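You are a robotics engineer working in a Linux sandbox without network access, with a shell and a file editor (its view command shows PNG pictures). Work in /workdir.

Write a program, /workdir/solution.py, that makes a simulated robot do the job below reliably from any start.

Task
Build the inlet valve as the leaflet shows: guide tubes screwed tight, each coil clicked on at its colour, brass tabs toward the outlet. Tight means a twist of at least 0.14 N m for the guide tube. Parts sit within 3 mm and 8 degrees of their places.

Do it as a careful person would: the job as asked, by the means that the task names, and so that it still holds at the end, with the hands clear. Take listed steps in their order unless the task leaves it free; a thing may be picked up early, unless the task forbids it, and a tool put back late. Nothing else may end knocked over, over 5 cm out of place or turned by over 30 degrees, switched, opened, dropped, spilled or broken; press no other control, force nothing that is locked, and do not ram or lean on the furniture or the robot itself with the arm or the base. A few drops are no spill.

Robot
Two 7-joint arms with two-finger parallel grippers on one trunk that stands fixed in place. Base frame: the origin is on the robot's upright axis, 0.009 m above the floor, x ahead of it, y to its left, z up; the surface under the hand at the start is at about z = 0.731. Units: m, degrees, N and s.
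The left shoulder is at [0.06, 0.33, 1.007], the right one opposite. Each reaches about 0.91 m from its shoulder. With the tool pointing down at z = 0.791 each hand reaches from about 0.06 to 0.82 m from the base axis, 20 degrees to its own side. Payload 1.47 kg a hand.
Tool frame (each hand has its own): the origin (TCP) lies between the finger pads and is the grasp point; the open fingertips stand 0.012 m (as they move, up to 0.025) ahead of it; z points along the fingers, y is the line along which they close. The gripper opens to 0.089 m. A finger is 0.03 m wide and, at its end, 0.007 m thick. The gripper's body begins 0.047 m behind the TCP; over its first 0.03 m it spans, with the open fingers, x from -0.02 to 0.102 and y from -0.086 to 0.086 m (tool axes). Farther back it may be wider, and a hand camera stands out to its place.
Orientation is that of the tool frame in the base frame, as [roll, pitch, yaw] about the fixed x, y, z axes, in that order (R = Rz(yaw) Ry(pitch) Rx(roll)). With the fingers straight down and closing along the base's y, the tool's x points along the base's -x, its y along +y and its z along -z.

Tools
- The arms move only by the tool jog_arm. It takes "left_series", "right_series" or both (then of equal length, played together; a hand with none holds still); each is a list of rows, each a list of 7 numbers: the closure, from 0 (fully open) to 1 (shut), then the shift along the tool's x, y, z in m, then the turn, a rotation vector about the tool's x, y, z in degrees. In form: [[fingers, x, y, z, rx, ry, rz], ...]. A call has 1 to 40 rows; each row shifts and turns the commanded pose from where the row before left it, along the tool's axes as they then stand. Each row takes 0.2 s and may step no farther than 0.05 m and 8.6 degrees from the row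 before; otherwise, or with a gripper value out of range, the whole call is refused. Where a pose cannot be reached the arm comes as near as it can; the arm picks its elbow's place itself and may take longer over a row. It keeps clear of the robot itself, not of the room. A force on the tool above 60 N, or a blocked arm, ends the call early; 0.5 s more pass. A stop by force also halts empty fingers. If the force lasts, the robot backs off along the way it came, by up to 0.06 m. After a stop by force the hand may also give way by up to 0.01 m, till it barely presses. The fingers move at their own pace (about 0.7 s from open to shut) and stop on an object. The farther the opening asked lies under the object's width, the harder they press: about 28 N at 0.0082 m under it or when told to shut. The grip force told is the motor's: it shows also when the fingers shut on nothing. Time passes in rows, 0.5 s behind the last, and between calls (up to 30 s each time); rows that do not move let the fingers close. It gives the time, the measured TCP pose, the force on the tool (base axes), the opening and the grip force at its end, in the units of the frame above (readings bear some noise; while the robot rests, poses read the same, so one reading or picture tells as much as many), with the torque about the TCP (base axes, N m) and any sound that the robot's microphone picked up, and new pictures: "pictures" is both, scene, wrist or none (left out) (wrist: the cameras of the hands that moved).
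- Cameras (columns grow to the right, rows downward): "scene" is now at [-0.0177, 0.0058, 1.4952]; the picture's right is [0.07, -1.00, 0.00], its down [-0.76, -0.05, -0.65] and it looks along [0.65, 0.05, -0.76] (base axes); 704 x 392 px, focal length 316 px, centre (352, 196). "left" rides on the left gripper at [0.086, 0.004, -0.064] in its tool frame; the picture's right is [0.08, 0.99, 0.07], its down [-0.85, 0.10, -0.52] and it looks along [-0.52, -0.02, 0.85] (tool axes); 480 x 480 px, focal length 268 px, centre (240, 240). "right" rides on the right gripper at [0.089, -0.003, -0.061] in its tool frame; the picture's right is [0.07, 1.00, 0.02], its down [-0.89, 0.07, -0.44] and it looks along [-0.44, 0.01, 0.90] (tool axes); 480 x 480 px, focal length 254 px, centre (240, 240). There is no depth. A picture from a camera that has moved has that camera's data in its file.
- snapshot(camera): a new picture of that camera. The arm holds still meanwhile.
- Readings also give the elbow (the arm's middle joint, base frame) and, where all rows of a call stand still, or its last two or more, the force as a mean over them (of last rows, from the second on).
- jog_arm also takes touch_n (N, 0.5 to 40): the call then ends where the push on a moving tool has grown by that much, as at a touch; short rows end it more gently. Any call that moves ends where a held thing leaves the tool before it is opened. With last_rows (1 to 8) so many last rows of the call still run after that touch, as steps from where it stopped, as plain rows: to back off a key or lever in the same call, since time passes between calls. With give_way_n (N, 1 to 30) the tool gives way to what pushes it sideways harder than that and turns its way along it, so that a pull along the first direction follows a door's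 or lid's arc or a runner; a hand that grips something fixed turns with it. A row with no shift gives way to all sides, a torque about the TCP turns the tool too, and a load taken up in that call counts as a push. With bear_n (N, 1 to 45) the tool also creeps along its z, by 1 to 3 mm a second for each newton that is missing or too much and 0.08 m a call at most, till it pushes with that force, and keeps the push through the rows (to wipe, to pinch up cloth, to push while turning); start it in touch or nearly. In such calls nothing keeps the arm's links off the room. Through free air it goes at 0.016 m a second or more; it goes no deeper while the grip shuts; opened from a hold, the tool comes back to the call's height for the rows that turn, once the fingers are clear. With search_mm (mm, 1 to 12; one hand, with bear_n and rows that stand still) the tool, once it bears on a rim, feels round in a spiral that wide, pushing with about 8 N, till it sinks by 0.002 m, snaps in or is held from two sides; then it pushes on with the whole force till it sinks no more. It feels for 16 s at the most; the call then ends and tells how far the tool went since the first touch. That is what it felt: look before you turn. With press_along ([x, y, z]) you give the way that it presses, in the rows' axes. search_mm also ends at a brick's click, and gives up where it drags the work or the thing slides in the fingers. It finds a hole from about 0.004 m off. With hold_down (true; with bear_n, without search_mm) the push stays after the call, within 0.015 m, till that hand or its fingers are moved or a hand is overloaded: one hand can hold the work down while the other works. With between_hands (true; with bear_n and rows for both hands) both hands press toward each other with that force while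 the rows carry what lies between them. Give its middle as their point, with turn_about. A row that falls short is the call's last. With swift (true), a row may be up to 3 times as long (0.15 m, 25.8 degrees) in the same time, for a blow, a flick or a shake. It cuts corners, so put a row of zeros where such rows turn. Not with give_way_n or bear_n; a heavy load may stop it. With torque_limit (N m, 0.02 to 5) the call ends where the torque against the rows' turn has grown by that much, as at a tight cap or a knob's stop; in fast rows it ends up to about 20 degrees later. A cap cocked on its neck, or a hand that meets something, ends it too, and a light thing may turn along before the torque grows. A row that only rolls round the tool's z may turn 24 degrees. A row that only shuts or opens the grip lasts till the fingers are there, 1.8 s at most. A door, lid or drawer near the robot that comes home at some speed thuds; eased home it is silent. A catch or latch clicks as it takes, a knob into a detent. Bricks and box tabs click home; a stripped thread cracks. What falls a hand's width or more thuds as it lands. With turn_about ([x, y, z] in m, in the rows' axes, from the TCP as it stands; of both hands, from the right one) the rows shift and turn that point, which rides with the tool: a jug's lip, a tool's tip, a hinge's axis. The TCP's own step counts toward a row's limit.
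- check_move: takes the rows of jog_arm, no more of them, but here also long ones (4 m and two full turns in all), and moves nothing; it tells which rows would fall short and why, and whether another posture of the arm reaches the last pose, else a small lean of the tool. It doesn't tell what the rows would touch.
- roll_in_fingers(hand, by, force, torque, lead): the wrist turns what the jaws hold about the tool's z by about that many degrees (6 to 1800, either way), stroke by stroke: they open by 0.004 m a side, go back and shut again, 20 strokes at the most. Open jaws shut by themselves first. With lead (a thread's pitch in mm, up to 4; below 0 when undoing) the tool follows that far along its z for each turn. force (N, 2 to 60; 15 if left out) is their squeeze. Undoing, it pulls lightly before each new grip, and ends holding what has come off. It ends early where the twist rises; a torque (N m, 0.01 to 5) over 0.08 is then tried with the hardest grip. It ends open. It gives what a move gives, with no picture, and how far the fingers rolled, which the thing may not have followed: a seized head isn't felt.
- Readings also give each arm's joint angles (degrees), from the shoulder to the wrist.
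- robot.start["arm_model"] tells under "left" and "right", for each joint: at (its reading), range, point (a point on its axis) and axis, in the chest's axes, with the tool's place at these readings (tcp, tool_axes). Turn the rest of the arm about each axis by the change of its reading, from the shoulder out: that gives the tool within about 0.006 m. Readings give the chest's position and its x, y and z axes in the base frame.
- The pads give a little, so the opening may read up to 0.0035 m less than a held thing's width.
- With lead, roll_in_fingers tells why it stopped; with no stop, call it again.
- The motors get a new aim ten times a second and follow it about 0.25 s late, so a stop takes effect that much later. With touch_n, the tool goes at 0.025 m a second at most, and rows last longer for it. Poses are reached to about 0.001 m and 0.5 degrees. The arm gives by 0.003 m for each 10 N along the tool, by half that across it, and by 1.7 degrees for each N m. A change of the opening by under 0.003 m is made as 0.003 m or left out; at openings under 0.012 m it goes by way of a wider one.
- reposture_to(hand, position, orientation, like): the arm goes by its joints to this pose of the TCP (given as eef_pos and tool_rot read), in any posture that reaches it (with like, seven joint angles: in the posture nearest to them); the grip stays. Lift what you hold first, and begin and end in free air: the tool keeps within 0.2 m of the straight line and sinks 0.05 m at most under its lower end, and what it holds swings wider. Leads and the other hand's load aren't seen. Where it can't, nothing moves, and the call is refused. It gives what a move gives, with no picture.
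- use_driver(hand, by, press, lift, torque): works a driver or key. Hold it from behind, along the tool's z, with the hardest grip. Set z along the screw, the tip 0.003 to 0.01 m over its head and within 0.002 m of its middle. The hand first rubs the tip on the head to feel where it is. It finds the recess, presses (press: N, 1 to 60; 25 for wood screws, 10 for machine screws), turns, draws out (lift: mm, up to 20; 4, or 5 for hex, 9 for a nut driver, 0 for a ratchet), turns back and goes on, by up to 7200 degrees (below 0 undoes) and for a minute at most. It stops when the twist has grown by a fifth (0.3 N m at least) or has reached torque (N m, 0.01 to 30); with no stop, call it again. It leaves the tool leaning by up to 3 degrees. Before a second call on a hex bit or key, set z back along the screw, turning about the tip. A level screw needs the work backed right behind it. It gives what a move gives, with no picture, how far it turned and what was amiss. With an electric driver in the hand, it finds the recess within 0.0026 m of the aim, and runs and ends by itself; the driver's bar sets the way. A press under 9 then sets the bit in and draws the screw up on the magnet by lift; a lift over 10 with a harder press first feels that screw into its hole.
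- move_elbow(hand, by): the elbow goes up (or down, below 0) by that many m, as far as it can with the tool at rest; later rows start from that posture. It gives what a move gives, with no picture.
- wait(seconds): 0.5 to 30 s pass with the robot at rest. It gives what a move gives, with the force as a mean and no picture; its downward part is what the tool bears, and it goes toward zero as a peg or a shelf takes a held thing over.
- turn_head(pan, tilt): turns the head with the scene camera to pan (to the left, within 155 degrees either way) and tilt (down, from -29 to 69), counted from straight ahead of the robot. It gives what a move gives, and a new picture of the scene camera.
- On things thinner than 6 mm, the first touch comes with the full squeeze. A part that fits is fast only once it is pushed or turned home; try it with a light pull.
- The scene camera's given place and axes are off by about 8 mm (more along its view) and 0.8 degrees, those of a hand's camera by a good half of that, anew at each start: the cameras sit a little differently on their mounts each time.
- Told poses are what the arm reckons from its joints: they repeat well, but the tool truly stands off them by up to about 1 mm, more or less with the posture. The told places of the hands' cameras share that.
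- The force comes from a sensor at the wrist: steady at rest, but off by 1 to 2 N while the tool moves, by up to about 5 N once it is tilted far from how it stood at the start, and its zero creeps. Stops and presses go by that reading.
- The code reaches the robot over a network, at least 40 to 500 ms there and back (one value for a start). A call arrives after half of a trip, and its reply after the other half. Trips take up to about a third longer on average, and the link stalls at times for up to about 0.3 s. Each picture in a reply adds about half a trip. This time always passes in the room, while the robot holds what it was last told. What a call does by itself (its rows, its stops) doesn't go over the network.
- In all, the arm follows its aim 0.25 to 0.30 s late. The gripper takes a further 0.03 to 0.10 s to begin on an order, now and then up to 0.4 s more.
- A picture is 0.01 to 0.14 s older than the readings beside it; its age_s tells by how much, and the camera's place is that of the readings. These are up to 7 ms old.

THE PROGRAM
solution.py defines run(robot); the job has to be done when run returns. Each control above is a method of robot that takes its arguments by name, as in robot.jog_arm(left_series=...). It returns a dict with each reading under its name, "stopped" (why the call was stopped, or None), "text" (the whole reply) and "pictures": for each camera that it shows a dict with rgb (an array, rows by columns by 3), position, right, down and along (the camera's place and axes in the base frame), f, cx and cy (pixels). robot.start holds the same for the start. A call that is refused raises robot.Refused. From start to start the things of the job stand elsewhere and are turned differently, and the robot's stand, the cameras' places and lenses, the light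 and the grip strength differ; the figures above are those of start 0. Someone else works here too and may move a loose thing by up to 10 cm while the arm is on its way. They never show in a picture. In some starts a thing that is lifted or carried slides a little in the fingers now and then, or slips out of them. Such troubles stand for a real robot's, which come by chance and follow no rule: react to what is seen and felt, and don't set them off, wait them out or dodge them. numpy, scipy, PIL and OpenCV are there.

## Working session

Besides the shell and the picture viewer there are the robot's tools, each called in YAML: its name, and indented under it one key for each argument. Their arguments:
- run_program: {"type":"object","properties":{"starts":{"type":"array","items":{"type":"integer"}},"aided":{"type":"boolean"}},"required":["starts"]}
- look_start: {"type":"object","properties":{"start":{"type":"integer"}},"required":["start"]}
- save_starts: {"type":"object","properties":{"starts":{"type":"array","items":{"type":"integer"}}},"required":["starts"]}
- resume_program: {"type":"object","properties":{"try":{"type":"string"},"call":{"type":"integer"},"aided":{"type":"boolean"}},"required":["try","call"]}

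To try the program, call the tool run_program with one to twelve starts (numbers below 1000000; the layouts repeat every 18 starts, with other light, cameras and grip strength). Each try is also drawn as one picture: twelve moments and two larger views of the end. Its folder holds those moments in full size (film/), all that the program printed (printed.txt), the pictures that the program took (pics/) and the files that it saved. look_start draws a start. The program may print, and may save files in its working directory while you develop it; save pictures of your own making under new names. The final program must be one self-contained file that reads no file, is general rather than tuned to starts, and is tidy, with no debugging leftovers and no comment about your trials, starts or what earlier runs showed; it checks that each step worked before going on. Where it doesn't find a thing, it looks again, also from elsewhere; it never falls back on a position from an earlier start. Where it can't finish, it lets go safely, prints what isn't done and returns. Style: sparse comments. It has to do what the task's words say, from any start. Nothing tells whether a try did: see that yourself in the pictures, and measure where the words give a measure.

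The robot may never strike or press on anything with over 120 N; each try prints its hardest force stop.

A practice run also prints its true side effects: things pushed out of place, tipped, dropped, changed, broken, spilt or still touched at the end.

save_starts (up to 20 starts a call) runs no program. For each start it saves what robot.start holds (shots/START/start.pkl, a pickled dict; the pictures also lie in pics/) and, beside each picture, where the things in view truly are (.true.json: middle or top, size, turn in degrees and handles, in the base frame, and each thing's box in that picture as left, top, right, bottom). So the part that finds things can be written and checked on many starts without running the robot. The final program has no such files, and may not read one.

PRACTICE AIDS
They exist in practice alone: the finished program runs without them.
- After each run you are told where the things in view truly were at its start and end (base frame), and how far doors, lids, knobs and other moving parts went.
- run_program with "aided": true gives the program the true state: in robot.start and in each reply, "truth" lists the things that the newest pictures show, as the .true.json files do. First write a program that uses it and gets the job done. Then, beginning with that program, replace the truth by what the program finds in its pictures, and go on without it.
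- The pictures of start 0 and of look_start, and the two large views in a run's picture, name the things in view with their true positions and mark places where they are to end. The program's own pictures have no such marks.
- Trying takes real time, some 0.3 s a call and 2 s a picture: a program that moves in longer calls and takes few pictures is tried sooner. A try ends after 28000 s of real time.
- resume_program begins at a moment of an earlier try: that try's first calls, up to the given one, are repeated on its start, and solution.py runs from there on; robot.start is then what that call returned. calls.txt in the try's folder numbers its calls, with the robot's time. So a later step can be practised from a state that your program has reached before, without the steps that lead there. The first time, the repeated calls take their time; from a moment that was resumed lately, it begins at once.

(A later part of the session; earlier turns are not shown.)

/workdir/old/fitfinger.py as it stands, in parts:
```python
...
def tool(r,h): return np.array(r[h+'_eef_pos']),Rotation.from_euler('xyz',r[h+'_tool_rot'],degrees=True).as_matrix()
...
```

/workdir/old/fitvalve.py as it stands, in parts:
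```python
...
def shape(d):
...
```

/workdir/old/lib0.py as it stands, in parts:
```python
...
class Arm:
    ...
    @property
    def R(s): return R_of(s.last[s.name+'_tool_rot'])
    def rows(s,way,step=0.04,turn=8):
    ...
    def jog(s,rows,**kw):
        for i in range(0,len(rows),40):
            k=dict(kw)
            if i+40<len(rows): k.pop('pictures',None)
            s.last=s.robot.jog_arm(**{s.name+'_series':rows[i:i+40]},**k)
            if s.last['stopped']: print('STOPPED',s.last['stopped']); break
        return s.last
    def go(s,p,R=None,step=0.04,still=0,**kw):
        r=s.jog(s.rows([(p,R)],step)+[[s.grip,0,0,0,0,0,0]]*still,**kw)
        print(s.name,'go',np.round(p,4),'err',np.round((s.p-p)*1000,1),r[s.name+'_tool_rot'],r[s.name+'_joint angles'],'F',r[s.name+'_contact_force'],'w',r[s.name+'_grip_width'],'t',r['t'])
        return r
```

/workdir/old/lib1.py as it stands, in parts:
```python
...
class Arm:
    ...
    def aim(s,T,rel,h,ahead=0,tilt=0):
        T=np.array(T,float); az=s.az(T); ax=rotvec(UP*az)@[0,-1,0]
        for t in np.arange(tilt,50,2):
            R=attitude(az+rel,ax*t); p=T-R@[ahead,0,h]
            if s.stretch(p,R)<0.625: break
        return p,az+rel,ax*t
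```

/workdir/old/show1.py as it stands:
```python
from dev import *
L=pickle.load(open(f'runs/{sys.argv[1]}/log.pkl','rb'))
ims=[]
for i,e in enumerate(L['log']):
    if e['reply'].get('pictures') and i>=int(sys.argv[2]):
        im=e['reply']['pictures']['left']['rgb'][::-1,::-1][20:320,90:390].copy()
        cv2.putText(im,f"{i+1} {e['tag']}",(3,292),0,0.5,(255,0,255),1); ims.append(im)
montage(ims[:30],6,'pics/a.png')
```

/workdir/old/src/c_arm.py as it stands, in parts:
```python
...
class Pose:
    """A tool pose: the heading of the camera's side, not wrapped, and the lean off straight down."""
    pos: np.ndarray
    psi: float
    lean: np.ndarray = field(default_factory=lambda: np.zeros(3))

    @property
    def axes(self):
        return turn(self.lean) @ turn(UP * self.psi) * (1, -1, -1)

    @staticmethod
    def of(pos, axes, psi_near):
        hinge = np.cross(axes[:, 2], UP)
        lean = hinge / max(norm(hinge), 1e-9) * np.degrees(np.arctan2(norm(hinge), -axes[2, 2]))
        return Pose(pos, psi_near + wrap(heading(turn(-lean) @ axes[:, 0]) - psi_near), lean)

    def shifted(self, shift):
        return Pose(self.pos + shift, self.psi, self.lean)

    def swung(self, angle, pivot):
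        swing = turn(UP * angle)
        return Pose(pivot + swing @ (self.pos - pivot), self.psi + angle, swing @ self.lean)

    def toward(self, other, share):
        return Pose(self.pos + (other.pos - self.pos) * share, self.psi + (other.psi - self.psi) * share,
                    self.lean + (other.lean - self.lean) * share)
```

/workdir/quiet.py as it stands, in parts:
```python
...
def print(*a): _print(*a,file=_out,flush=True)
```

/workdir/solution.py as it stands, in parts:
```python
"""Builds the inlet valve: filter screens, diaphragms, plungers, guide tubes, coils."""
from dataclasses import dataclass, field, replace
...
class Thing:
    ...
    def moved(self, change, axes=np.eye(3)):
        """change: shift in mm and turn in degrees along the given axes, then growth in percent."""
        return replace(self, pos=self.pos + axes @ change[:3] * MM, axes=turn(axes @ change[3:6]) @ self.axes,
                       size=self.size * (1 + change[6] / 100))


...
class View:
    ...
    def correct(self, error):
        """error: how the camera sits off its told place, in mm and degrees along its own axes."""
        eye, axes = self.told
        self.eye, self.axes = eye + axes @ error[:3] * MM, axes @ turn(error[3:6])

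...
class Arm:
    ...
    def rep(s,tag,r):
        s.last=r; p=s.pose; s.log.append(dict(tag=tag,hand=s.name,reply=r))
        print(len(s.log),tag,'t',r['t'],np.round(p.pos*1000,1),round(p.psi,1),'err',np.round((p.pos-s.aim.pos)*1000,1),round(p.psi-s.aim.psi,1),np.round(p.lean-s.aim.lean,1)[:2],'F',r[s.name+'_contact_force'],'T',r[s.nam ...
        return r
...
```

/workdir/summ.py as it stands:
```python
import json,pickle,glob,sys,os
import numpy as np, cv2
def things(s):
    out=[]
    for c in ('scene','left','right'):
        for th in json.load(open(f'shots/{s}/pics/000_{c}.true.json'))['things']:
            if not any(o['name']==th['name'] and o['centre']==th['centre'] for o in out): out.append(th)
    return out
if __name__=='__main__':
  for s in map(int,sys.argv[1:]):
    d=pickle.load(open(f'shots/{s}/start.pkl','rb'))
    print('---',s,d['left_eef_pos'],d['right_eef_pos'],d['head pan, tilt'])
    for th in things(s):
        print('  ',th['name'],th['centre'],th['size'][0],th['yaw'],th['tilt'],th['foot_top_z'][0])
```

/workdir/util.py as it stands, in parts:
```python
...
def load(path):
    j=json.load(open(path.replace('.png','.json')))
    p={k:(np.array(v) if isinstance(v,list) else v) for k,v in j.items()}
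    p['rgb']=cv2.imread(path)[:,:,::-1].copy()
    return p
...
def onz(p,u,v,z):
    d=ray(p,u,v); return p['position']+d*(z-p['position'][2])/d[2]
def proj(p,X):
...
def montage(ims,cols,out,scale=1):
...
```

```bash
cd /workdir && mkdir -p old && cp -r src old/ && mv fit*.py lib0.py lib1.py exp*.py cal*.pkl show1.py old/ && cat > src/a_core.py <<'E'
"""Builds the inlet valve: filter screens, diaphragms, plungers, guide tubes, coils."""
from dataclasses import dataclass, field, replace
from functools import lru_cache
from itertools import product

import cv2
import numpy as np
from numpy.linalg import norm
from scipy.spatial.transform import Rotation

UP = np.array([0.0, 0.0, 1.0])
MM = 0.001
SIDES = (-1, 1)


class Setback(Exception):
    """A step failed; it can be tried again after a fresh look."""


class Stuck(Exception):
    """The job cannot go on."""


def turn(vector):
    return Rotation.from_rotvec(np.array(vector, float), degrees=True).as_matrix()


def turn_vector(matrix):
    return Rotation.from_matrix(matrix).as_rotvec(degrees=True)


def wrap(angle, period=360):
    return (angle + period / 2) % period - period / 2


def heading(vector):
    return float(np.degrees(np.arctan2(vector[1], vector[0])))


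def level(point, z):
    return np.array([point[0], point[1], z])


def apart(a, b):
    return norm((a - b)[..., :2], axis=-1)


def disc(centre, radius, step):
    steps = np.arange(-round(radius / step), round(radius / step) + 1) * step
    points = np.stack(np.meshgrid(steps, steps, 0), -1).reshape(-1, 3)
    return centre + points[norm(points, axis=1) <= radius + step / 2]


# ---- Shapes, in mm: edges are rows of a point and a tangent, solids hide them ----

def circle(z, r, x=0.0, y=0.0):
    a = np.linspace(0, 2 * np.pi, int(np.clip(5 * r, 28, 72)), endpoint=False)
    c, s = np.cos(a), np.sin(a)
    return np.stack([x + r * c, y + r * s, z + 0 * a, -s, c, 0 * a], 1)


def line(a, b, gap=1.5):
    a, way = np.array(a, float), np.subtract(b, a)
    count = max(int(norm(way) / gap), 2)
    along = np.arange(1, count)[:, None] / count
    return np.hstack([a + along * way, 0 * along + way / norm(way)])


def frame(x0, x1, y0, y1, z, gap=1.5):
    corners = [(x0, y0, z), (x1, y0, z), (x1, y1, z), (x0, y1, z)]
    return np.vstack([line(corners[i - 1], corners[i], gap) for i in range(4)])


def cage(x0, x1, y0, y1, z0, z1):
    posts = [line((x, y, z0), (x, y, z1)) for x in (x0, x1) for y in (y0, y1)]
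    return np.vstack([frame(x0, x1, y0, y1, z0), frame(x0, x1, y0, y1, z1), *posts])


def slab(start, way, low, high):
    way = np.where(np.abs(way) < 1e-9, 1e-9, way)
    a, b = (low - start) / way, (high - start) / way
    return np.minimum(a, b), np.maximum(a, b)


def chord(start, way, r):
    a = (way ** 2).sum(1) + 1e-12
    b = (start * way).sum(1)
    half = np.sqrt(np.maximum(b * b - a * ((start ** 2).sum(1) - r * r), 0))
    return (-b - half) / a, (-b + half) / a


@dataclass(eq=False)
class Shape:
    name: str
    edges: list = ()
    rounds: list = ()  # x, y, z0, z1, radius, bore
    blocks: list = ()  # x0, x1, y0, y1, z0, z1
    flanks: list = ()  # z0, z1, radius of a cylinder's outline
    spots: list = ()  # points that show its colour
    period: int = 0  # the turn after which it looks the same; 0 if round

    def __post_init__(self):
        self.edges = np.vstack([np.zeros((0, 6)), *self.edges])
        self.blocks = np.array(self.blocks, float)
        self.hulls = [np.vstack([circle(z, r, x, y)[::2, :3] for z in (z0, z1)]) for x, y, z0, z1, r, _ in self.rounds]
        self.hulls += [np.array(list(product(*block.reshape(3, 2)))) for block in self.blocks]
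        self.corners = np.vstack([self.edges[:, :3], *self.hulls])
        self.height = self.corners[:, 2].max()
        self.radius = norm(self.corners[:, :2], axis=1).max()

    def edges_from(self, eye):
        edges = [self.edges]
        for z0, z1, r in self.flanks:
            if norm(eye[:2]) > 1.5 * r:
                spread = np.arccos(r / norm(eye[:2]))
                for a in np.arctan2(eye[1], eye[0]) + np.array([-spread, spread]):
                    x, y = r * np.cos(a), r * np.sin(a)
                    edges.append(line((x, y, z0), (x, y, z1)))
        return np.vstack(edges)

    def hides(self, points, eye, skin=0.25):
        way = eye - points
        hidden = np.zeros(len(points), bool)
        for x, y, z0, z1, r, bore in self.rounds:
            near, far = slab(points[:, 2], way[:, 2], z0 + skin, z1 - skin)
            enter, leave = chord(points[:, :2] - (x, y), way[:, :2], r - skin)
            near, far = np.maximum(np.maximum(near, enter), 0), np.minimum(np.minimum(far, leave), 1)
            enter, leave = chord(points[:, :2] - (x, y), way[:, :2], bore and bore + skin)
            hidden |= (near < far) & ((near < enter) | (far > leave))
        for block in self.blocks:
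            near, far = slab(points, way, block[::2] + skin, block[1::2] - skin)
            hidden |= np.maximum(near.max(1), 0) < np.minimum(far.min(1), 1)
        return hidden

    def distance(self, points):
        gaps = []
        for x, y, z0, z1, r, _ in self.rounds:
            gaps.append(np.stack([norm(points[:, :2] - (x, y), axis=1) - r,
                                  np.maximum(z0 - points[:, 2], points[:, 2] - z1)], 1))
        gaps += [np.maximum(block[::2] - points, points - block[1::2]) for block in self.blocks]
        return np.min([norm(np.maximum(g, 0), axis=1) + np.minimum(g.max(1), 0) for g in gaps], 0)


@dataclass(eq=False)
class Thing:
    shape: Shape
    pos: np.ndarray
    axes: np.ndarray = field(default_factory=lambda: np.eye(3))
    size: float = 1.0
    colour: str = ''

    @property
    def name(self):
        return f'{self.colour} {self.shape.name}'.strip()

    @property
    def middle(self):
        return self.world(UP * self.shape.height / 2)

    @property
    def top(self):
        return self.world(self.shape.corners)[:, 2].max()

    @property
    def tilt(self):
        return np.degrees(np.arccos(np.clip(self.axes[2, 2], -1, 1)))

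    def world(self, points):
        return self.pos + np.asarray(points, float) @ self.axes.T * (self.size * MM)

    def local(self, points):
        return (points - self.pos) @ self.axes / (self.size * MM)

    def hides(self, points, eye):
        return self.shape.hides(self.local(points), self.local(eye))

    def distance(self, points):
        return self.shape.distance(self.local(np.atleast_2d(points))) * self.size * MM

    def spun(self, angle):
        return replace(self, axes=self.axes @ turn(UP * angle))

    def moved(self, change, axes=np.eye(3)):
        """change: shift in mm and turn in degrees along the given axes, then growth in percent."""
        return replace(self, pos=self.pos + axes @ change[:3] * MM, axes=turn(axes @ change[3:6]) @ self.axes,
                       size=self.size * (1 + change[6] / 100))

    def become(self, other):
        self.pos, self.axes, self.size = other.pos, other.axes, other.size
E
cat > src/b_parts.py <<'E'


# ---- The valve and its parts; their common scale is measured at each start ----

@dataclass(eq=False)
class Part(Shape):
    colours: tuple = ('', '')
    width: float = 0  # between the jaws
    squeeze: float = 0  # how far the jaws are driven under that width
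    hold: float = 0  # height of the fingertips over its foot
    spins: tuple = (0,)  # headings of the tool on it
    seat: tuple = ()  # y and z of its foot on the valve
    entry: float = 0  # height over the seat where it first meets the valve
    rest: float = 0  # height over the seat where it stops before it is screwed or clicked


TRACK, BOSS, INLET, PLATE, TRAY_FLOOR = 39, 22, -36, 10.4, 3.8


def valve_shape():
    edges, rounds = [], []
    blocks = [(-85, 85, -70, 70, 0, PLATE), (-40, 40, 11, 33, 0, 28), (-9, 9, 30, 70, 0, 27)]
    for x in (-TRACK, TRACK):
        for y, floor, top, outer, inner in ((BOSS, 40, 47, 18.55, 13.2), (INLET, 25, 35.1, 13.55, 9.9)):
            edges += [circle(top, outer, x, y), circle(top, inner, x, y)]
            rounds += [(x, y, 0, floor, outer, 0), (x, y, 0, top, outer, inner)]
        edges.append(frame(x - 21.75, x + 21.75, -66.7, -53.2, PLATE, 2))
        blocks.append((x - 9, x + 9, INLET, BOSS, 0, 24))
    return Shape('valve body', edges, rounds, blocks, period=360)


def tray_shape():
    holder = (-8.9, 8.9, -53.9, -36.1, TRAY_FLOOR, 13.7)
    edges, blocks = [cage(*holder), frame(-5, 5, -50, -40, 13.7)], [holder]
    for s, (x, y) in product(SIDES, ((99.9, 89.9), (97.3, 87.3))):
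        edges += [line((-88, s * y, 13.5), (88, s * y, 13.5), 4), line((s * x, -78, 13.5), (s * x, 78, 13.5), 4)]
    for s in SIDES:
        blocks += [(-100, 100, *sorted((s * 86, s * 90)), 0, 13.5), (*sorted((s * 96, s * 100)), -90, 90, 0, 13.5)]
    return Shape('tray', edges, blocks=blocks, period=360)


VALVE, TRAY = valve_shape(), tray_shape()
LEAFLET = Shape('leaflet', [frame(-200, 200, 0, 283, 0, 8)], blocks=[(-200, 200, 0, 283, -60, 0)], period=360)

FILTER = Part(
    'filter screen', [circle(10, 9.5), circle(1.5, 9.3), cage(-6.7, 6.7, -1.75, 1.75, 10, 23.8)],
    [(0, 0, 0, 2, 8.2, 0), (0, 0, 1.5, 10, 9.5, 0)], [(-6.7, 6.7, -1.75, 1.75, 9, 23.8)], [(2, 10, 9.5)],
    [(x, 0, z) for x in (-3, 0, 3) for z in (16, 20)], 180, ('green', 'green'),
    width=4, squeeze=4, hold=12.5, seat=(INLET, 25), entry=10)
DIAPHRAGM = Part(
    'diaphragm', [circle(0.5, 12.6), circle(2.5, 12.6), circle(2.5, 7.65), circle(19.1, 7.65), circle(19.1, 4.75)],
    [(0, 0, 0, 2.5, 12.6, 0), (0, 0, 0, 7, 7.65, 0), (0, 0, 0, 19.1, 7.65, 4.75)], [], [(2.5, 19, 7.65)],
    circle(2, 10.3)[::4, :3], 0, ('black', 'black'),
    width=15, squeeze=3.5, hold=9.5, seat=(BOSS, 40), entry=7)
PLUNGER = Part(
    'plunger', [circle(28, 3.33)], [(0, 0, 0, 26.5, 4.4, 0)], [], [(1.5, 26.5, 4.4)],
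    width=9, squeeze=4, hold=15, seat=(BOSS, 47), entry=12)
TUBE = Part(
    'guide tube', [circle(0.4, 22.8), circle(12, 22.8), circle(12, 11.4), circle(21.8, 11.4), circle(55.9, 6)],
    [(0, 0, 0, 12, 22.8, 0), (0, 0, 0, 21.8, 11.4, 0), (0, 0, 0, 54, 7.5, 0)], [],
    [(0, 12, 22.8), (12, 22, 11.4), (22, 54, 7.5)],
    [*circle(8, 16)[::12, :3], (0, 0, 30), (0, 0, 40), (0, 0, 50)], 0, ('grey', 'grey'),
    width=46, squeeze=5, hold=3, seat=(BOSS, 41), entry=34, rest=5.3)
COIL = Part(
    'coil', [cage(-15.8, 15.8, -15.8, 15.8, 0.4, 29.9), circle(29.9, 7.95), cage(-10.8, 10.8, 15.8, 21.9, 16, 27.5),
             frame(2.2, 8.8, 21.9, 31.1, 22.2), frame(-8.8, -2.2, 21.9, 31.1, 22.2)],
    [], [(-15.8, 15.8, -15.8, 15.8, 0, 29.9), (-10.8, 10.8, 0, 21.9, 16, 27.5),
         (2.2, 8.8, 21, 31.1, 21.5, 22.4), (-8.8, -2.2, 21, 31.1, 21.5, 22.4)], [],
    list(product((-12, 12), (-12, 12), (6, 26))), 360, ('red', 'blue'),
    width=32, squeeze=10, hold=8, spins=(90, 270), seat=(BOSS, 63), entry=34, rest=1.3)
STEPS = (FILTER, DIAPHRAGM, PLUNGER, TUBE, COIL)


# ---- The hand ----

FULL_OPENING = 0.089
FINGER_STEPS = ((0, 17, 7), (17, 38, 11), (38, 50, 20), (50, 60, 30), (60, 72, 40))
HAND_BODY = ((-20, 20, -50, 50, -77, -47), (20, 104, -30, 30, -100, -46),
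             (-45, 45, -55, 55, -160, -77), (-60, 60, -60, 60, -300, -160))


def fingertip(opening):
    """How far the fingertips stand ahead of the TCP."""
    return np.sqrt(0.055 ** 2 - (opening / 2 - 0.009) ** 2) - 0.030


def fingers(opening):
    gap, tip = opening / 2 / MM, fingertip(opening) / MM
    return Shape('fingers', blocks=[(-16, 16, *sorted((s * gap, s * (gap + thick))), tip - high, tip - low)
                                    for s in SIDES for low, high, thick in FINGER_STEPS])


def finger_outline(opening):
    gap, tip, edges = opening / 2 / MM, fingertip(opening) / MM - 1.9, []
    for s in SIDES:
        pad, back = (-14.3, s * gap, tip + 0.9), (15.8, s * (gap + 6.8), tip)
        edges += [line(pad, np.add(pad, (28.6, 0, 0))), line(pad, np.add(pad, (0, 0, -30))),
                  line(back, np.add(back, (0, -s * 5, 0)), 0.7), line(back, np.add(back, (0, 0, -13)), 1)]
    return Shape('fingers', edges)


@lru_cache(None)
def hand_points(*openings):
    """Points on the hand at these openings, in m in the tool's frame."""
    points = []
    for block in np.vstack([HAND_BODY, *(fingers(opening).blocks for opening in openings)]):
        gap = 3.5 if block[4] > -5 else 9 if block[5] > -60 else 30
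        ticks = [np.linspace(low, high, int((high - low) / gap) + 2) for low, high in block.reshape(3, 2)]
        grid = np.array(list(product(*ticks)))
        points.append(grid[(grid[:, 2] == block[5]) | np.isin(grid[:, 0], block[:2])])
    return np.vstack(points) * MM
E
cat > src/c_see.py <<'E'


# ---- Pictures ----

ON_FLOOR = (5, 5, 0, 0, 0, 10, 0)


def sample(image, pixels, method=cv2.INTER_LINEAR):
    if not pixels.size:
        return np.zeros(pixels.shape[:2] + image.shape[2:], image.dtype)
    return cv2.remap(image, np.clip(pixels - 0.5, -9, 9999).astype(np.float32), None, method)


class View:
    def __init__(self, picture, error=np.zeros(6), hand=None):
        self.rgb = picture['rgb'].astype(np.float32)
        self.told = (np.array(picture['position']), np.array([picture[k] for k in ('right', 'down', 'along')]).T)
        self.focal, self.centre = picture['f'], np.array([picture['cx'], picture['cy']])
        self.correct(error)
        self.hand = hand
        self.free = self.clear_of([hand] if hand else [])
        smooth = cv2.GaussianBlur(self.rgb, (0, 0), 0.6)
        self.dx, self.dy = (cv2.Sobel(smooth, -1, *order) / 8 for order in ((1, 0), (0, 1)))
        xx, yy, xy = (self.dx ** 2).sum(2), (self.dy ** 2).sum(2), (self.dx * self.dy).sum(2)
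        self.grain = max(float(np.sqrt(np.percentile(xx + yy, 40))), 0.5)
        self.slopes = np.dstack([xx - yy, 2 * xy]) * (self.free / (xx + yy + (3 * self.grain) ** 2))[..., None]

    def correct(self, error):
        """error: how the camera sits off its told place, in mm and degrees along its own axes."""
        eye, axes = self.told
        self.eye, self.axes = eye + axes @ error[:3] * MM, axes @ turn(error[3:6])

    def project(self, points):
        local = (points - self.eye) @ self.axes
        return self.centre + self.focal * local[..., :2] / np.maximum(local[..., 2:], 1e-3)

    def clear_of(self, things):
        mask = np.ones(self.rgb.shape[:2], np.uint8)
        for thing in things:
            for corners in map(thing.world, thing.shape.hulls):
                if ((corners - self.eye) @ self.axes[:, 2] > 0.01).all():
                    cv2.fillConvexPoly(mask, cv2.convexHull(self.project(corners).astype(np.int32)), 0)
        return cv2.erode(mask, np.ones((3, 3))).astype(np.float32)

    def tint(self, colour):
        rgb = cv2.GaussianBlur(self.rgb, (0, 0), 0.8) + 8
        light = np.percentile(rgb[::4, ::4], 65, axis=(0, 1))
        r, g, b = np.moveaxis(rgb / np.sqrt(light * light.mean()), 2, 0)
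        return {'red': r > 1.5 * np.maximum(g, b), 'blue': (b > 1.35 * r) & (b > 1.1 * g),
                'green': (g > 1.15 * r) & (g > 1.1 * b), 'black': r + g + b < 1.35,
                'grey': (r + g + b < 2.7) & (r < 1.5 * b) & (b < 1.5 * r), '': r > 0}[colour].astype(np.float32)

    def shows(self, points, others=()):
        pixels = self.project(points)
        seen = (np.abs(pixels - self.centre) < self.centre - 4).all(1) & (sample(self.free, pixels[None])[0] > 0.9)
        for other in others:
            seen &= ~other.hides(points, self.eye)
        return seen

    def outline(self, thing, others=(), most=1000):
        """The thing's unhidden edge points in its own frame, with their normals in the picture."""
        eye = thing.local(self.eye)
        edges = thing.shape.edges_from(eye)
        edges = edges[np.argsort(np.arange(len(edges)) * 0.618 % 1)[:most]]
        edges = edges[~thing.shape.hides(edges[:, :3], eye)]
        if others is not None:
            edges = edges[self.shows(thing.world(edges[:, :3]), others)]
        points = edges[:, :3]
        way = self.project(thing.world(points + 0.1 * edges[:, 3:])) - self.project(thing.world(points))
        return points, way[:, ::-1] * (1, -1) / (norm(way, axis=1, keepdims=True) + 1e-12)

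    def match(self, thing, others, reach):
        """For each outline point the likeliest edge along its normal, and how far to trust it."""
        points, normals = self.outline(thing, others)
        pixels, steps = self.project(thing.world(points)), np.arange(-reach - 1, reach + 1.01, 0.5)
        path = pixels[:, None] + normals[:, None] * steps[:, None]
        dx, dy = sample(self.dx, path, cv2.INTER_CUBIC), sample(self.dy, path, cv2.INTER_CUBIC)
        nx, ny = normals[:, :1, None], normals[:, 1:, None]
        across, along = norm(dx * nx + dy * ny, axis=2), norm(dx * ny - dy * nx, axis=2)
        before, middle, after = across[:, :-2], across[:, 1:-1], across[:, 2:]
        trust = middle ** 2 / (middle ** 2 + 9 * along[:, 1:-1] ** 2 + (3 * self.grain) ** 2)
        trust *= (middle >= before) & (middle > after)
        best = np.arange(len(path)), (trust * middle ** 0.3 * np.exp(-(steps[1:-1] / reach) ** 2)).argmax(1)
        bend = np.minimum(before[best] + after[best] - 2 * middle[best], -1e-6)
        offset = steps[1:-1][best[1]] + np.clip(0.25 * (before[best] - after[best]) / bend, -0.5, 0.5)
        return points, normals, pixels + normals * offset[:, None], trust[best]

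    def misfit(self, thing, match):
        points, normals, found, _ = match
        return ((self.project(thing.world(points)) - found) * normals).sum(1)


def solve(scene, x, spread, matches, slack):
    """One robust Gauss-Newton step; scene(x) yields a view, a thing and what may hide it."""
    def misfit(values):
        return np.concatenate([view.misfit(thing, match) for (view, thing, _), match in zip(scene(values), matches)])

    free = np.flatnonzero(spread)
    prior, trust = np.array(spread, float)[free] ** -2, np.concatenate([match[3] for match in matches])
    start, step = misfit(x), np.zeros(len(x))
    slope = np.stack([(misfit(x + 0.02 * unit) - start) / 0.02 for unit in np.eye(len(x))[free]], 1)
    for _ in range(8):
        weight = 3 * trust / (1 + ((start + slope @ step[free]) / slack) ** 2) ** 2
        step[free] = -np.linalg.solve(slope.T * weight @ slope + np.diag(prior),
                                      slope.T @ (weight * start) + prior * x[free])
    return x + step


def adjust(scene, x, spread, reaches):
    for reach in reaches:
        matches = [view.match(thing, others, reach) for view, thing, others in scene(x)]
        x = solve(scene, x, spread, matches, reach / 2)
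    return x


def fit(thing, views, others=(), spread=ON_FLOOR, reaches=(3, 2, 1.5), axes=np.eye(3)):
    def scene(x):
        return [(view, thing.moved(x, axes), others) for view in views]

    return thing.moved(adjust(scene, np.zeros(7), spread, reaches), axes)


def support(thing, views, others=()):
    """How well the pictures bear the thing out, from 0 to 1."""
    hits, tints = [np.zeros(10)], [np.ones(1)]
    for view in views:
        match = view.match(thing, others, 1.5)
        hits.append(match[3] * np.exp(-view.misfit(thing, match) ** 2 / 1.5))
        if thing.colour:
            spots = thing.world(thing.shape.spots)
            tints += list(sample(view.tint(thing.colour), view.project(spots[None, view.shows(spots, others)])))
    return np.concatenate(hits).mean() * min(1, 0.3 + 1.2 * np.concatenate(tints).mean())


def guesses(stances, views, places, others):
    """The best place in each tile for each stance, by how the picture's edges run along the outline."""
    model = stances[0]
    masks = [view.clear_of(others) * view.free for view in views]
    slopes = [view.slopes * mask[..., None] for view, mask in zip(views, masks)]
    tints = [view.tint(model.colour) * mask for view, mask in zip(views, masks)]
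    cells = np.floor((places - places.min(0))[:, :2] / np.clip(2 * model.shape.radius * MM, 0.045, 0.14)) @ (1, 999)
    for cell in np.unique(cells):
        tile = places[cells == cell]
        for stance in stances:
            left = tile
            if model.colour:
                spots = left[:, None] + stance.world(model.shape.spots)
                left = left[np.mean([sample(t, v.project(spots)) for v, t in zip(views, tints)], (0, 2)) > 0.3]
                if not len(left):
                    continue
            outlines = [view.outline(replace(stance, pos=stance.pos + left.mean(0)), None, 120) for view in views]
            for count, keep in ((max(24 // len(views), 10), len(left) // 12 + 8), (120, 1)):
                score = 0
                for view, slope, (points, normals) in zip(views, slopes, outlines):
                    nx, ny = normals[:count].T
                    seen = sample(slope, view.project(left[:, None] + stance.world(points[:count])))
                    score += (seen[..., 0] @ (nx * nx - ny * ny) + seen[..., 1] @ (2 * nx * ny)) / max(len(nx), 1)
                left = left[np.argsort(-score)[:keep]]
            yield score.max(), replace(stance, pos=stance.pos + left[0])


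def find(stances, views, places, others=(), spread=ON_FLOOR):
    """The best fit and its support. A stance is the thing as it would stand on the origin."""
    ranked = sorted(guesses(stances, views, places, others), key=lambda guess: -guess[0])
    fits = [fit(thing, views, others, spread, (4, 3, 2, 1.5)) for _, thing in ranked[:5]]
    return max([(None, 0), *((thing, support(thing, views, others)) for thing in fits)], key=lambda pair: pair[1])


def headings(thing, step):
    return [replace(thing, pos=turn(UP * yaw) @ thing.pos, axes=turn(UP * yaw) @ thing.axes)
            for yaw in np.arange(0, thing.shape.period or 1, step)]
E
git init -q . 2>/dev/null; rm src/c_arm.py; cat > src/d_arm.py <<'E'


# ---- Arms ----

STRETCH_LIMIT, ROLL_LIMIT = 0.637, 150


@dataclass
class Pose:
    """A tool pose: the heading of the camera's side, not wrapped, and the lean off straight down."""
    pos: np.ndarray
    psi: float
    lean: np.ndarray = field(default_factory=lambda: np.zeros(3))

    @property
    def axes(self):
        return turn(self.lean) @ turn(UP * self.psi) * (1, -1, -1)

    def shifted(self, shift):
        return Pose(self.pos + shift, self.psi, self.lean)

    def at_height(self, z):
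        return Pose(level(self.pos, z), self.psi, self.lean)

    def swung(self, angle, pivot):
        swing = turn(UP * angle)
        return Pose(pivot + swing @ (self.pos - pivot), self.psi + angle, swing @ self.lean)

    def toward(self, other, share):
        return Pose(self.pos + (other.pos - self.pos) * share, self.psi + (other.psi - self.psi) * share,
                    self.lean + (other.lean - self.lean) * share)


class Arm:
    def __init__(self, robot, name):
        self.robot, self.name, self.side = robot, name, 1 if name == 'left' else -1
        start = robot.start
        self.shoulder = start['chest position'] + np.array(start['arm_model'][name]['point'][0]) @ start['chest axes']
        self.camera_error = np.zeros(6)
        self.opening = FULL_OPENING
        self.read(start)
        self.aim = self.pose

    def read(self, reply):
        def reading(key):
            return np.array(reply[f'{self.name}_{key}'])

        self.reply, self.stopped = reply, reply.get('stopped') or ''
        self.joints, self.width, self.grip = reading('joint angles'), reading('grip_width'), reading('grasp_force')
        self.force, self.torque = reading('contact_force'), reading('torque')
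        axes = Rotation.from_euler('xyz', reading('tool_rot'), degrees=True).as_matrix()
        self.pose = self.pose_of(reading('eef_pos'), axes, self.side * self.joints[6])

    def bearing(self, point):
        return heading(point - self.shoulder)

    def pose_of(self, pos, axes, roll=0):
        hinge, near = np.cross(axes[:, 2], UP), self.bearing(pos) + roll
        lean = hinge / max(norm(hinge), 1e-9) * np.degrees(np.arctan2(norm(hinge), -axes[2, 2]))
        return Pose(pos, near + wrap(heading(turn(-lean) @ axes[:, 0]) - near), lean)

    def roll(self, pose):
        return pose.psi - self.bearing(pose.pos)

    def stretch(self, pose):
        """From the shoulder to the wrist, which lies behind and beside the tool."""
        down = pose.axes[:, 2]
        way = pose.pos - 0.247 * down - self.shoulder
        return np.hypot(way @ down, norm(np.cross(way, down)) - 0.076)

    def reaches(self, pose):
        return abs(self.roll(pose)) <= ROLL_LIMIT and self.stretch(pose) <= STRETCH_LIMIT

    def drawn_in(self, pose):
        while self.stretch(pose) > STRETCH_LIMIT:
            pose = pose.shifted(turn(UP * self.bearing(pose.pos)) @ (-0.002, 0, 0))
        return pose

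    def jog(self, *targets, opening=None, rest=0, step=0.04, swing=8, **options):
        """Goes through the targets; False if it was stopped on the way."""
        if opening is not None:
            self.opening = float(np.clip(opening, 0, FULL_OPENING))
        path = [self.aim]
        for target in targets:
            last = path[-1]
            turned = abs(target.psi - last.psi) + norm(target.lean - last.lean)
            count = int(max(norm(target.pos - last.pos) / step, turned / swing)) + 1
            path += [last.toward(target, (i + 1) / count) for i in range(count)]
        path += path[-1:] * max(rest, not targets)
        pictures = options.pop('pictures', None)
        while len(path) > 1:
            rows = [[1 - self.opening / FULL_OPENING, *((b.pos - a.pos) @ a.axes).tolist(),
                     *turn_vector(a.axes.T @ b.axes).tolist()] for a, b in zip(path, path[1:41])]
            path = path[len(rows):]
            if pictures and len(path) == 1:
                options['pictures'] = pictures
            self.read(self.robot.jog_arm(**{f'{self.name}_series': rows}, **options))
            self.aim = self.pose if self.stopped else path[0]
            if self.stopped:
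                return False
        return True

    def go(self, *targets, within=0.0015, **options):
        """Moves through free air and settles at the last target."""
        goal = targets[-1]
        for _ in range(3):
            if not self.jog(*targets, rest=4, **options):
                raise Setback(self.stopped)
            off, askew = np.abs(self.pose.pos - goal.pos).max(), norm(turn_vector(goal.axes.T @ self.pose.axes))
            if off < within and askew < 0.7:
                return
            self.aim, targets = self.pose if askew >= 0.7 else replace(goal, pos=self.pose.pos), [goal]
        if off > 0.004 or askew > 2:
            raise Setback(f'the {self.name} arm falls short')

    def feel(self, z, force, step=0.001, **options):
        """Straight up or down to that height; True if it met something."""
        goal = self.aim.at_height(z)
        if self.jog(goal, step=step, touch_n=force, **options):
            return False
        if 'force' not in self.stopped:
            raise Setback(self.stopped)
        self.aim = goal.at_height(self.pose.pos[2])
        return True

    def travel(self, goal, height, **options):
        over = [self.drawn_in(pose.at_height(max(height, pose.pos[2]))) for pose in (self.aim, goal)]
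        self.go(*over, goal, **options)

    def unfold(self, goal):
        """To the goal by the joints, with the elbow up."""
        like = [-self.side * self.bearing(goal.pos), 10, 0, 110, 0, 60, self.side * self.roll(goal)]
        angles = Rotation.from_matrix(goal.axes).as_euler('xyz', degrees=True)
        self.read(self.robot.reposture_to(hand=self.name, position=goal.pos.tolist(),
                                          orientation=angles.tolist(), like=[float(a) for a in like]))
        self.aim = self.pose

    def view(self):
        """The hand camera's picture; the arm must be at rest."""
        pictures = self.reply.pop('pictures', None) or self.robot.snapshot(camera=self.name)['pictures']
        return View(pictures[self.name], self.camera_error, Thing(fingers(self.width), self.pose.pos, self.pose.axes))
E
cat > dev.py <<'E'
import sys,pickle,glob,os,json,time
for f in sorted(glob.glob('/workdir/src/*.py')): exec(compile(open(f).read(),f,'exec'))
from util import montage, load
def overlay(v,things,others=(),zoom=3,centre=None,r=None,gam=0.8,text=''):
    im=(255*(v.rgb/255.)**gam).astype(np.uint8)
    if centre is None: o=np.zeros(2); size=(im.shape[1]*zoom,im.shape[0]*zoom)
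    else: o=v.project(np.array(centre))-r; size=(2*r*zoom,2*r*zoom)
    M=np.array([[zoom,0,zoom*(0.5-o[0])-0.5],[0,zoom,zoom*(0.5-o[1])-0.5]])
    im=cv2.warpAffine(im,M,(int(size[0]),int(size[1])),flags=cv2.INTER_CUBIC)
    for t in things:
        P,n=v.outline(t,[x for x in others if x is not t])
        for u in (v.project(t.world(P))-o)*zoom:
            cv2.circle(im,(int(u[0]*16-8),int(u[1]*16-8)),10,(255,0,255),-1,cv2.LINE_AA,4)
    if v.hand: im=im[::-1,::-1].copy()
    cv2.putText(im,text,(3,14),0,0.45,(255,255,0),1,cv2.LINE_AA)
    return im
np.set_printoptions(precision=2,suppress=True,linewidth=200)
E
cat > t1.py <<'E'
from dev import *
O=np.zeros(3)
def mk(r,h):
    R=Rotation.from_euler('xyz',r[h+'_tool_rot'],degrees=True).as_matrix()
    return View(r['pictures'][h],hand=Thing(fingers(r[h+'_grip_width']),np.array(r[h+'_eef_pos']),R))
import summ
ims=[]
for s in range(18):
    d=pickle.load(open(f'shots/{s}/start.pkl','rb')); v=View(d['pictures']['scene'])
    T=[t for t in summ.things(s) if 'body' in t['name']]
    t=time.time()
    f,q=find(headings(Thing(VALVE,O),6),[v],disc(np.array([0.62,0,0.74]),0.3,0.005),spread=(10,10,0,0,0,10,5))
    t1=time.time()
    l,ql=find([Thing(LEAFLET,O,turn(UP*y)@turn((63,0,0)),z) for y in range(-118,-60,4) for z in(.94,1,1.06)],[v],disc(np.array([0.88,0,0.74]),0.25,0.008),spread=(20,20,0,0,0,10,5))
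    print(s,round(t1-t,1),round(q,2),(f.pos-T[0]['centre'])[:2]*1000 if T else None,round(heading(f.axes[:,0])),T and T[0]['yaw'],round(f.size,3),'leaflet',round(time.time()-t1,1),round(ql,2),l.pos,round(l.size,2))
    ims.append(overlay(v,[f,l],zoom=1)[30:260,180:520])
montage(ims,5,'pics/a.png')
E
python3 t1.py
```

```text
0 2.2 0.54 [-18.56 -12.75] -100 -100.0 1.021 leaflet 0.4 0.68 [0.81 0.11 0.74] 0.97
1 2.1 0.47 [ 7.28 -1.7 ] -35 -35.0 1.1 leaflet 0.4 0.65 [0.81 0.   0.74] 1.0
2 2.1 0.47 [ 4.76 -3.12] -75 -75.0 1.02 leaflet 0.4 0.55 [ 0.89 -0.03  0.74] 0.91
3 2.1 0.54 [3.24 4.11] -96 -96.0 1.031 leaflet 0.4 0.67 [ 0.89 -0.11  0.74] 1.06
4 2.1 0.45 [-37.54  12.71] -106 -105.0 1.048 leaflet 0.4 0.82 [ 0.83 -0.04  0.74] 0.95
5 2.1 0.55 [-5.63 -1.79] -107 -107.0 1.035 leaflet 0.4 0.76 [ 0.84 -0.06  0.74] 1.05
6 2.2 0.45 [-25.54  -0.51] -81 -81.0 1.037 leaflet 0.4 0.74 [0.81 0.06 0.74] 1.05
7 2.2 0.56 [ 4.28 10.64] -64 -65.0 1.01 leaflet 0.4 0.65 [ 0.81 -0.05  0.74] 1.04
8 2.1 0.47 [-3.08  9.45] -109 -108.0 1.072 leaflet 0.4 0.62 [0.79 0.1  0.74] 1.0
9 2.1 0.48 [-8.33 -9.03] -82 -82.0 0.988 leaflet 0.4 0.77 [0.85 0.01 0.74] 1.05
10 2.1 0.5 [4.25 7.54] -106 -105.0 1.038 leaflet 0.4 0.74 [0.88 0.06 0.74] 1.08
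11 2.1 0.53 [ 10.43 -11.75] -98 -98.0 0.992 leaflet 0.4 0.83 [ 0.88 -0.11  0.74] 1.01
12 2.1 0.47 [-13.76  -7.53] -121 -120.0 1.039 leaflet 0.4 0.6 [0.84 0.06 0.74] 1.01
13 2.1 0.45 [-13.22   4.45] -103 -102.0 0.997 leaflet 0.4 0.68 [0.85 0.04 0.74] 0.99
14 2.1 0.53 [ -5.55 -18.34] -114 -115.0 0.964 leaflet 0.4 0.75 [0.84 0.01 0.74] 0.99
15 2.1 0.53 [-16.37   9.53] -48 -49.0 1.071 leaflet 0.4 0.81 [0.87 0.21 0.74] 0.99
16 2.1 0.49 [23.52 -9.63] -52 -52.0 1.048 leaflet 0.4 0.85 [0.93 0.19 0.74] 1.03
17 2.2 0.49 [-14.32  -7.41] -39 -38.0 1.107 leaflet 0.4 0.6 [ 0.76 -0.    0.74] 1.0
```

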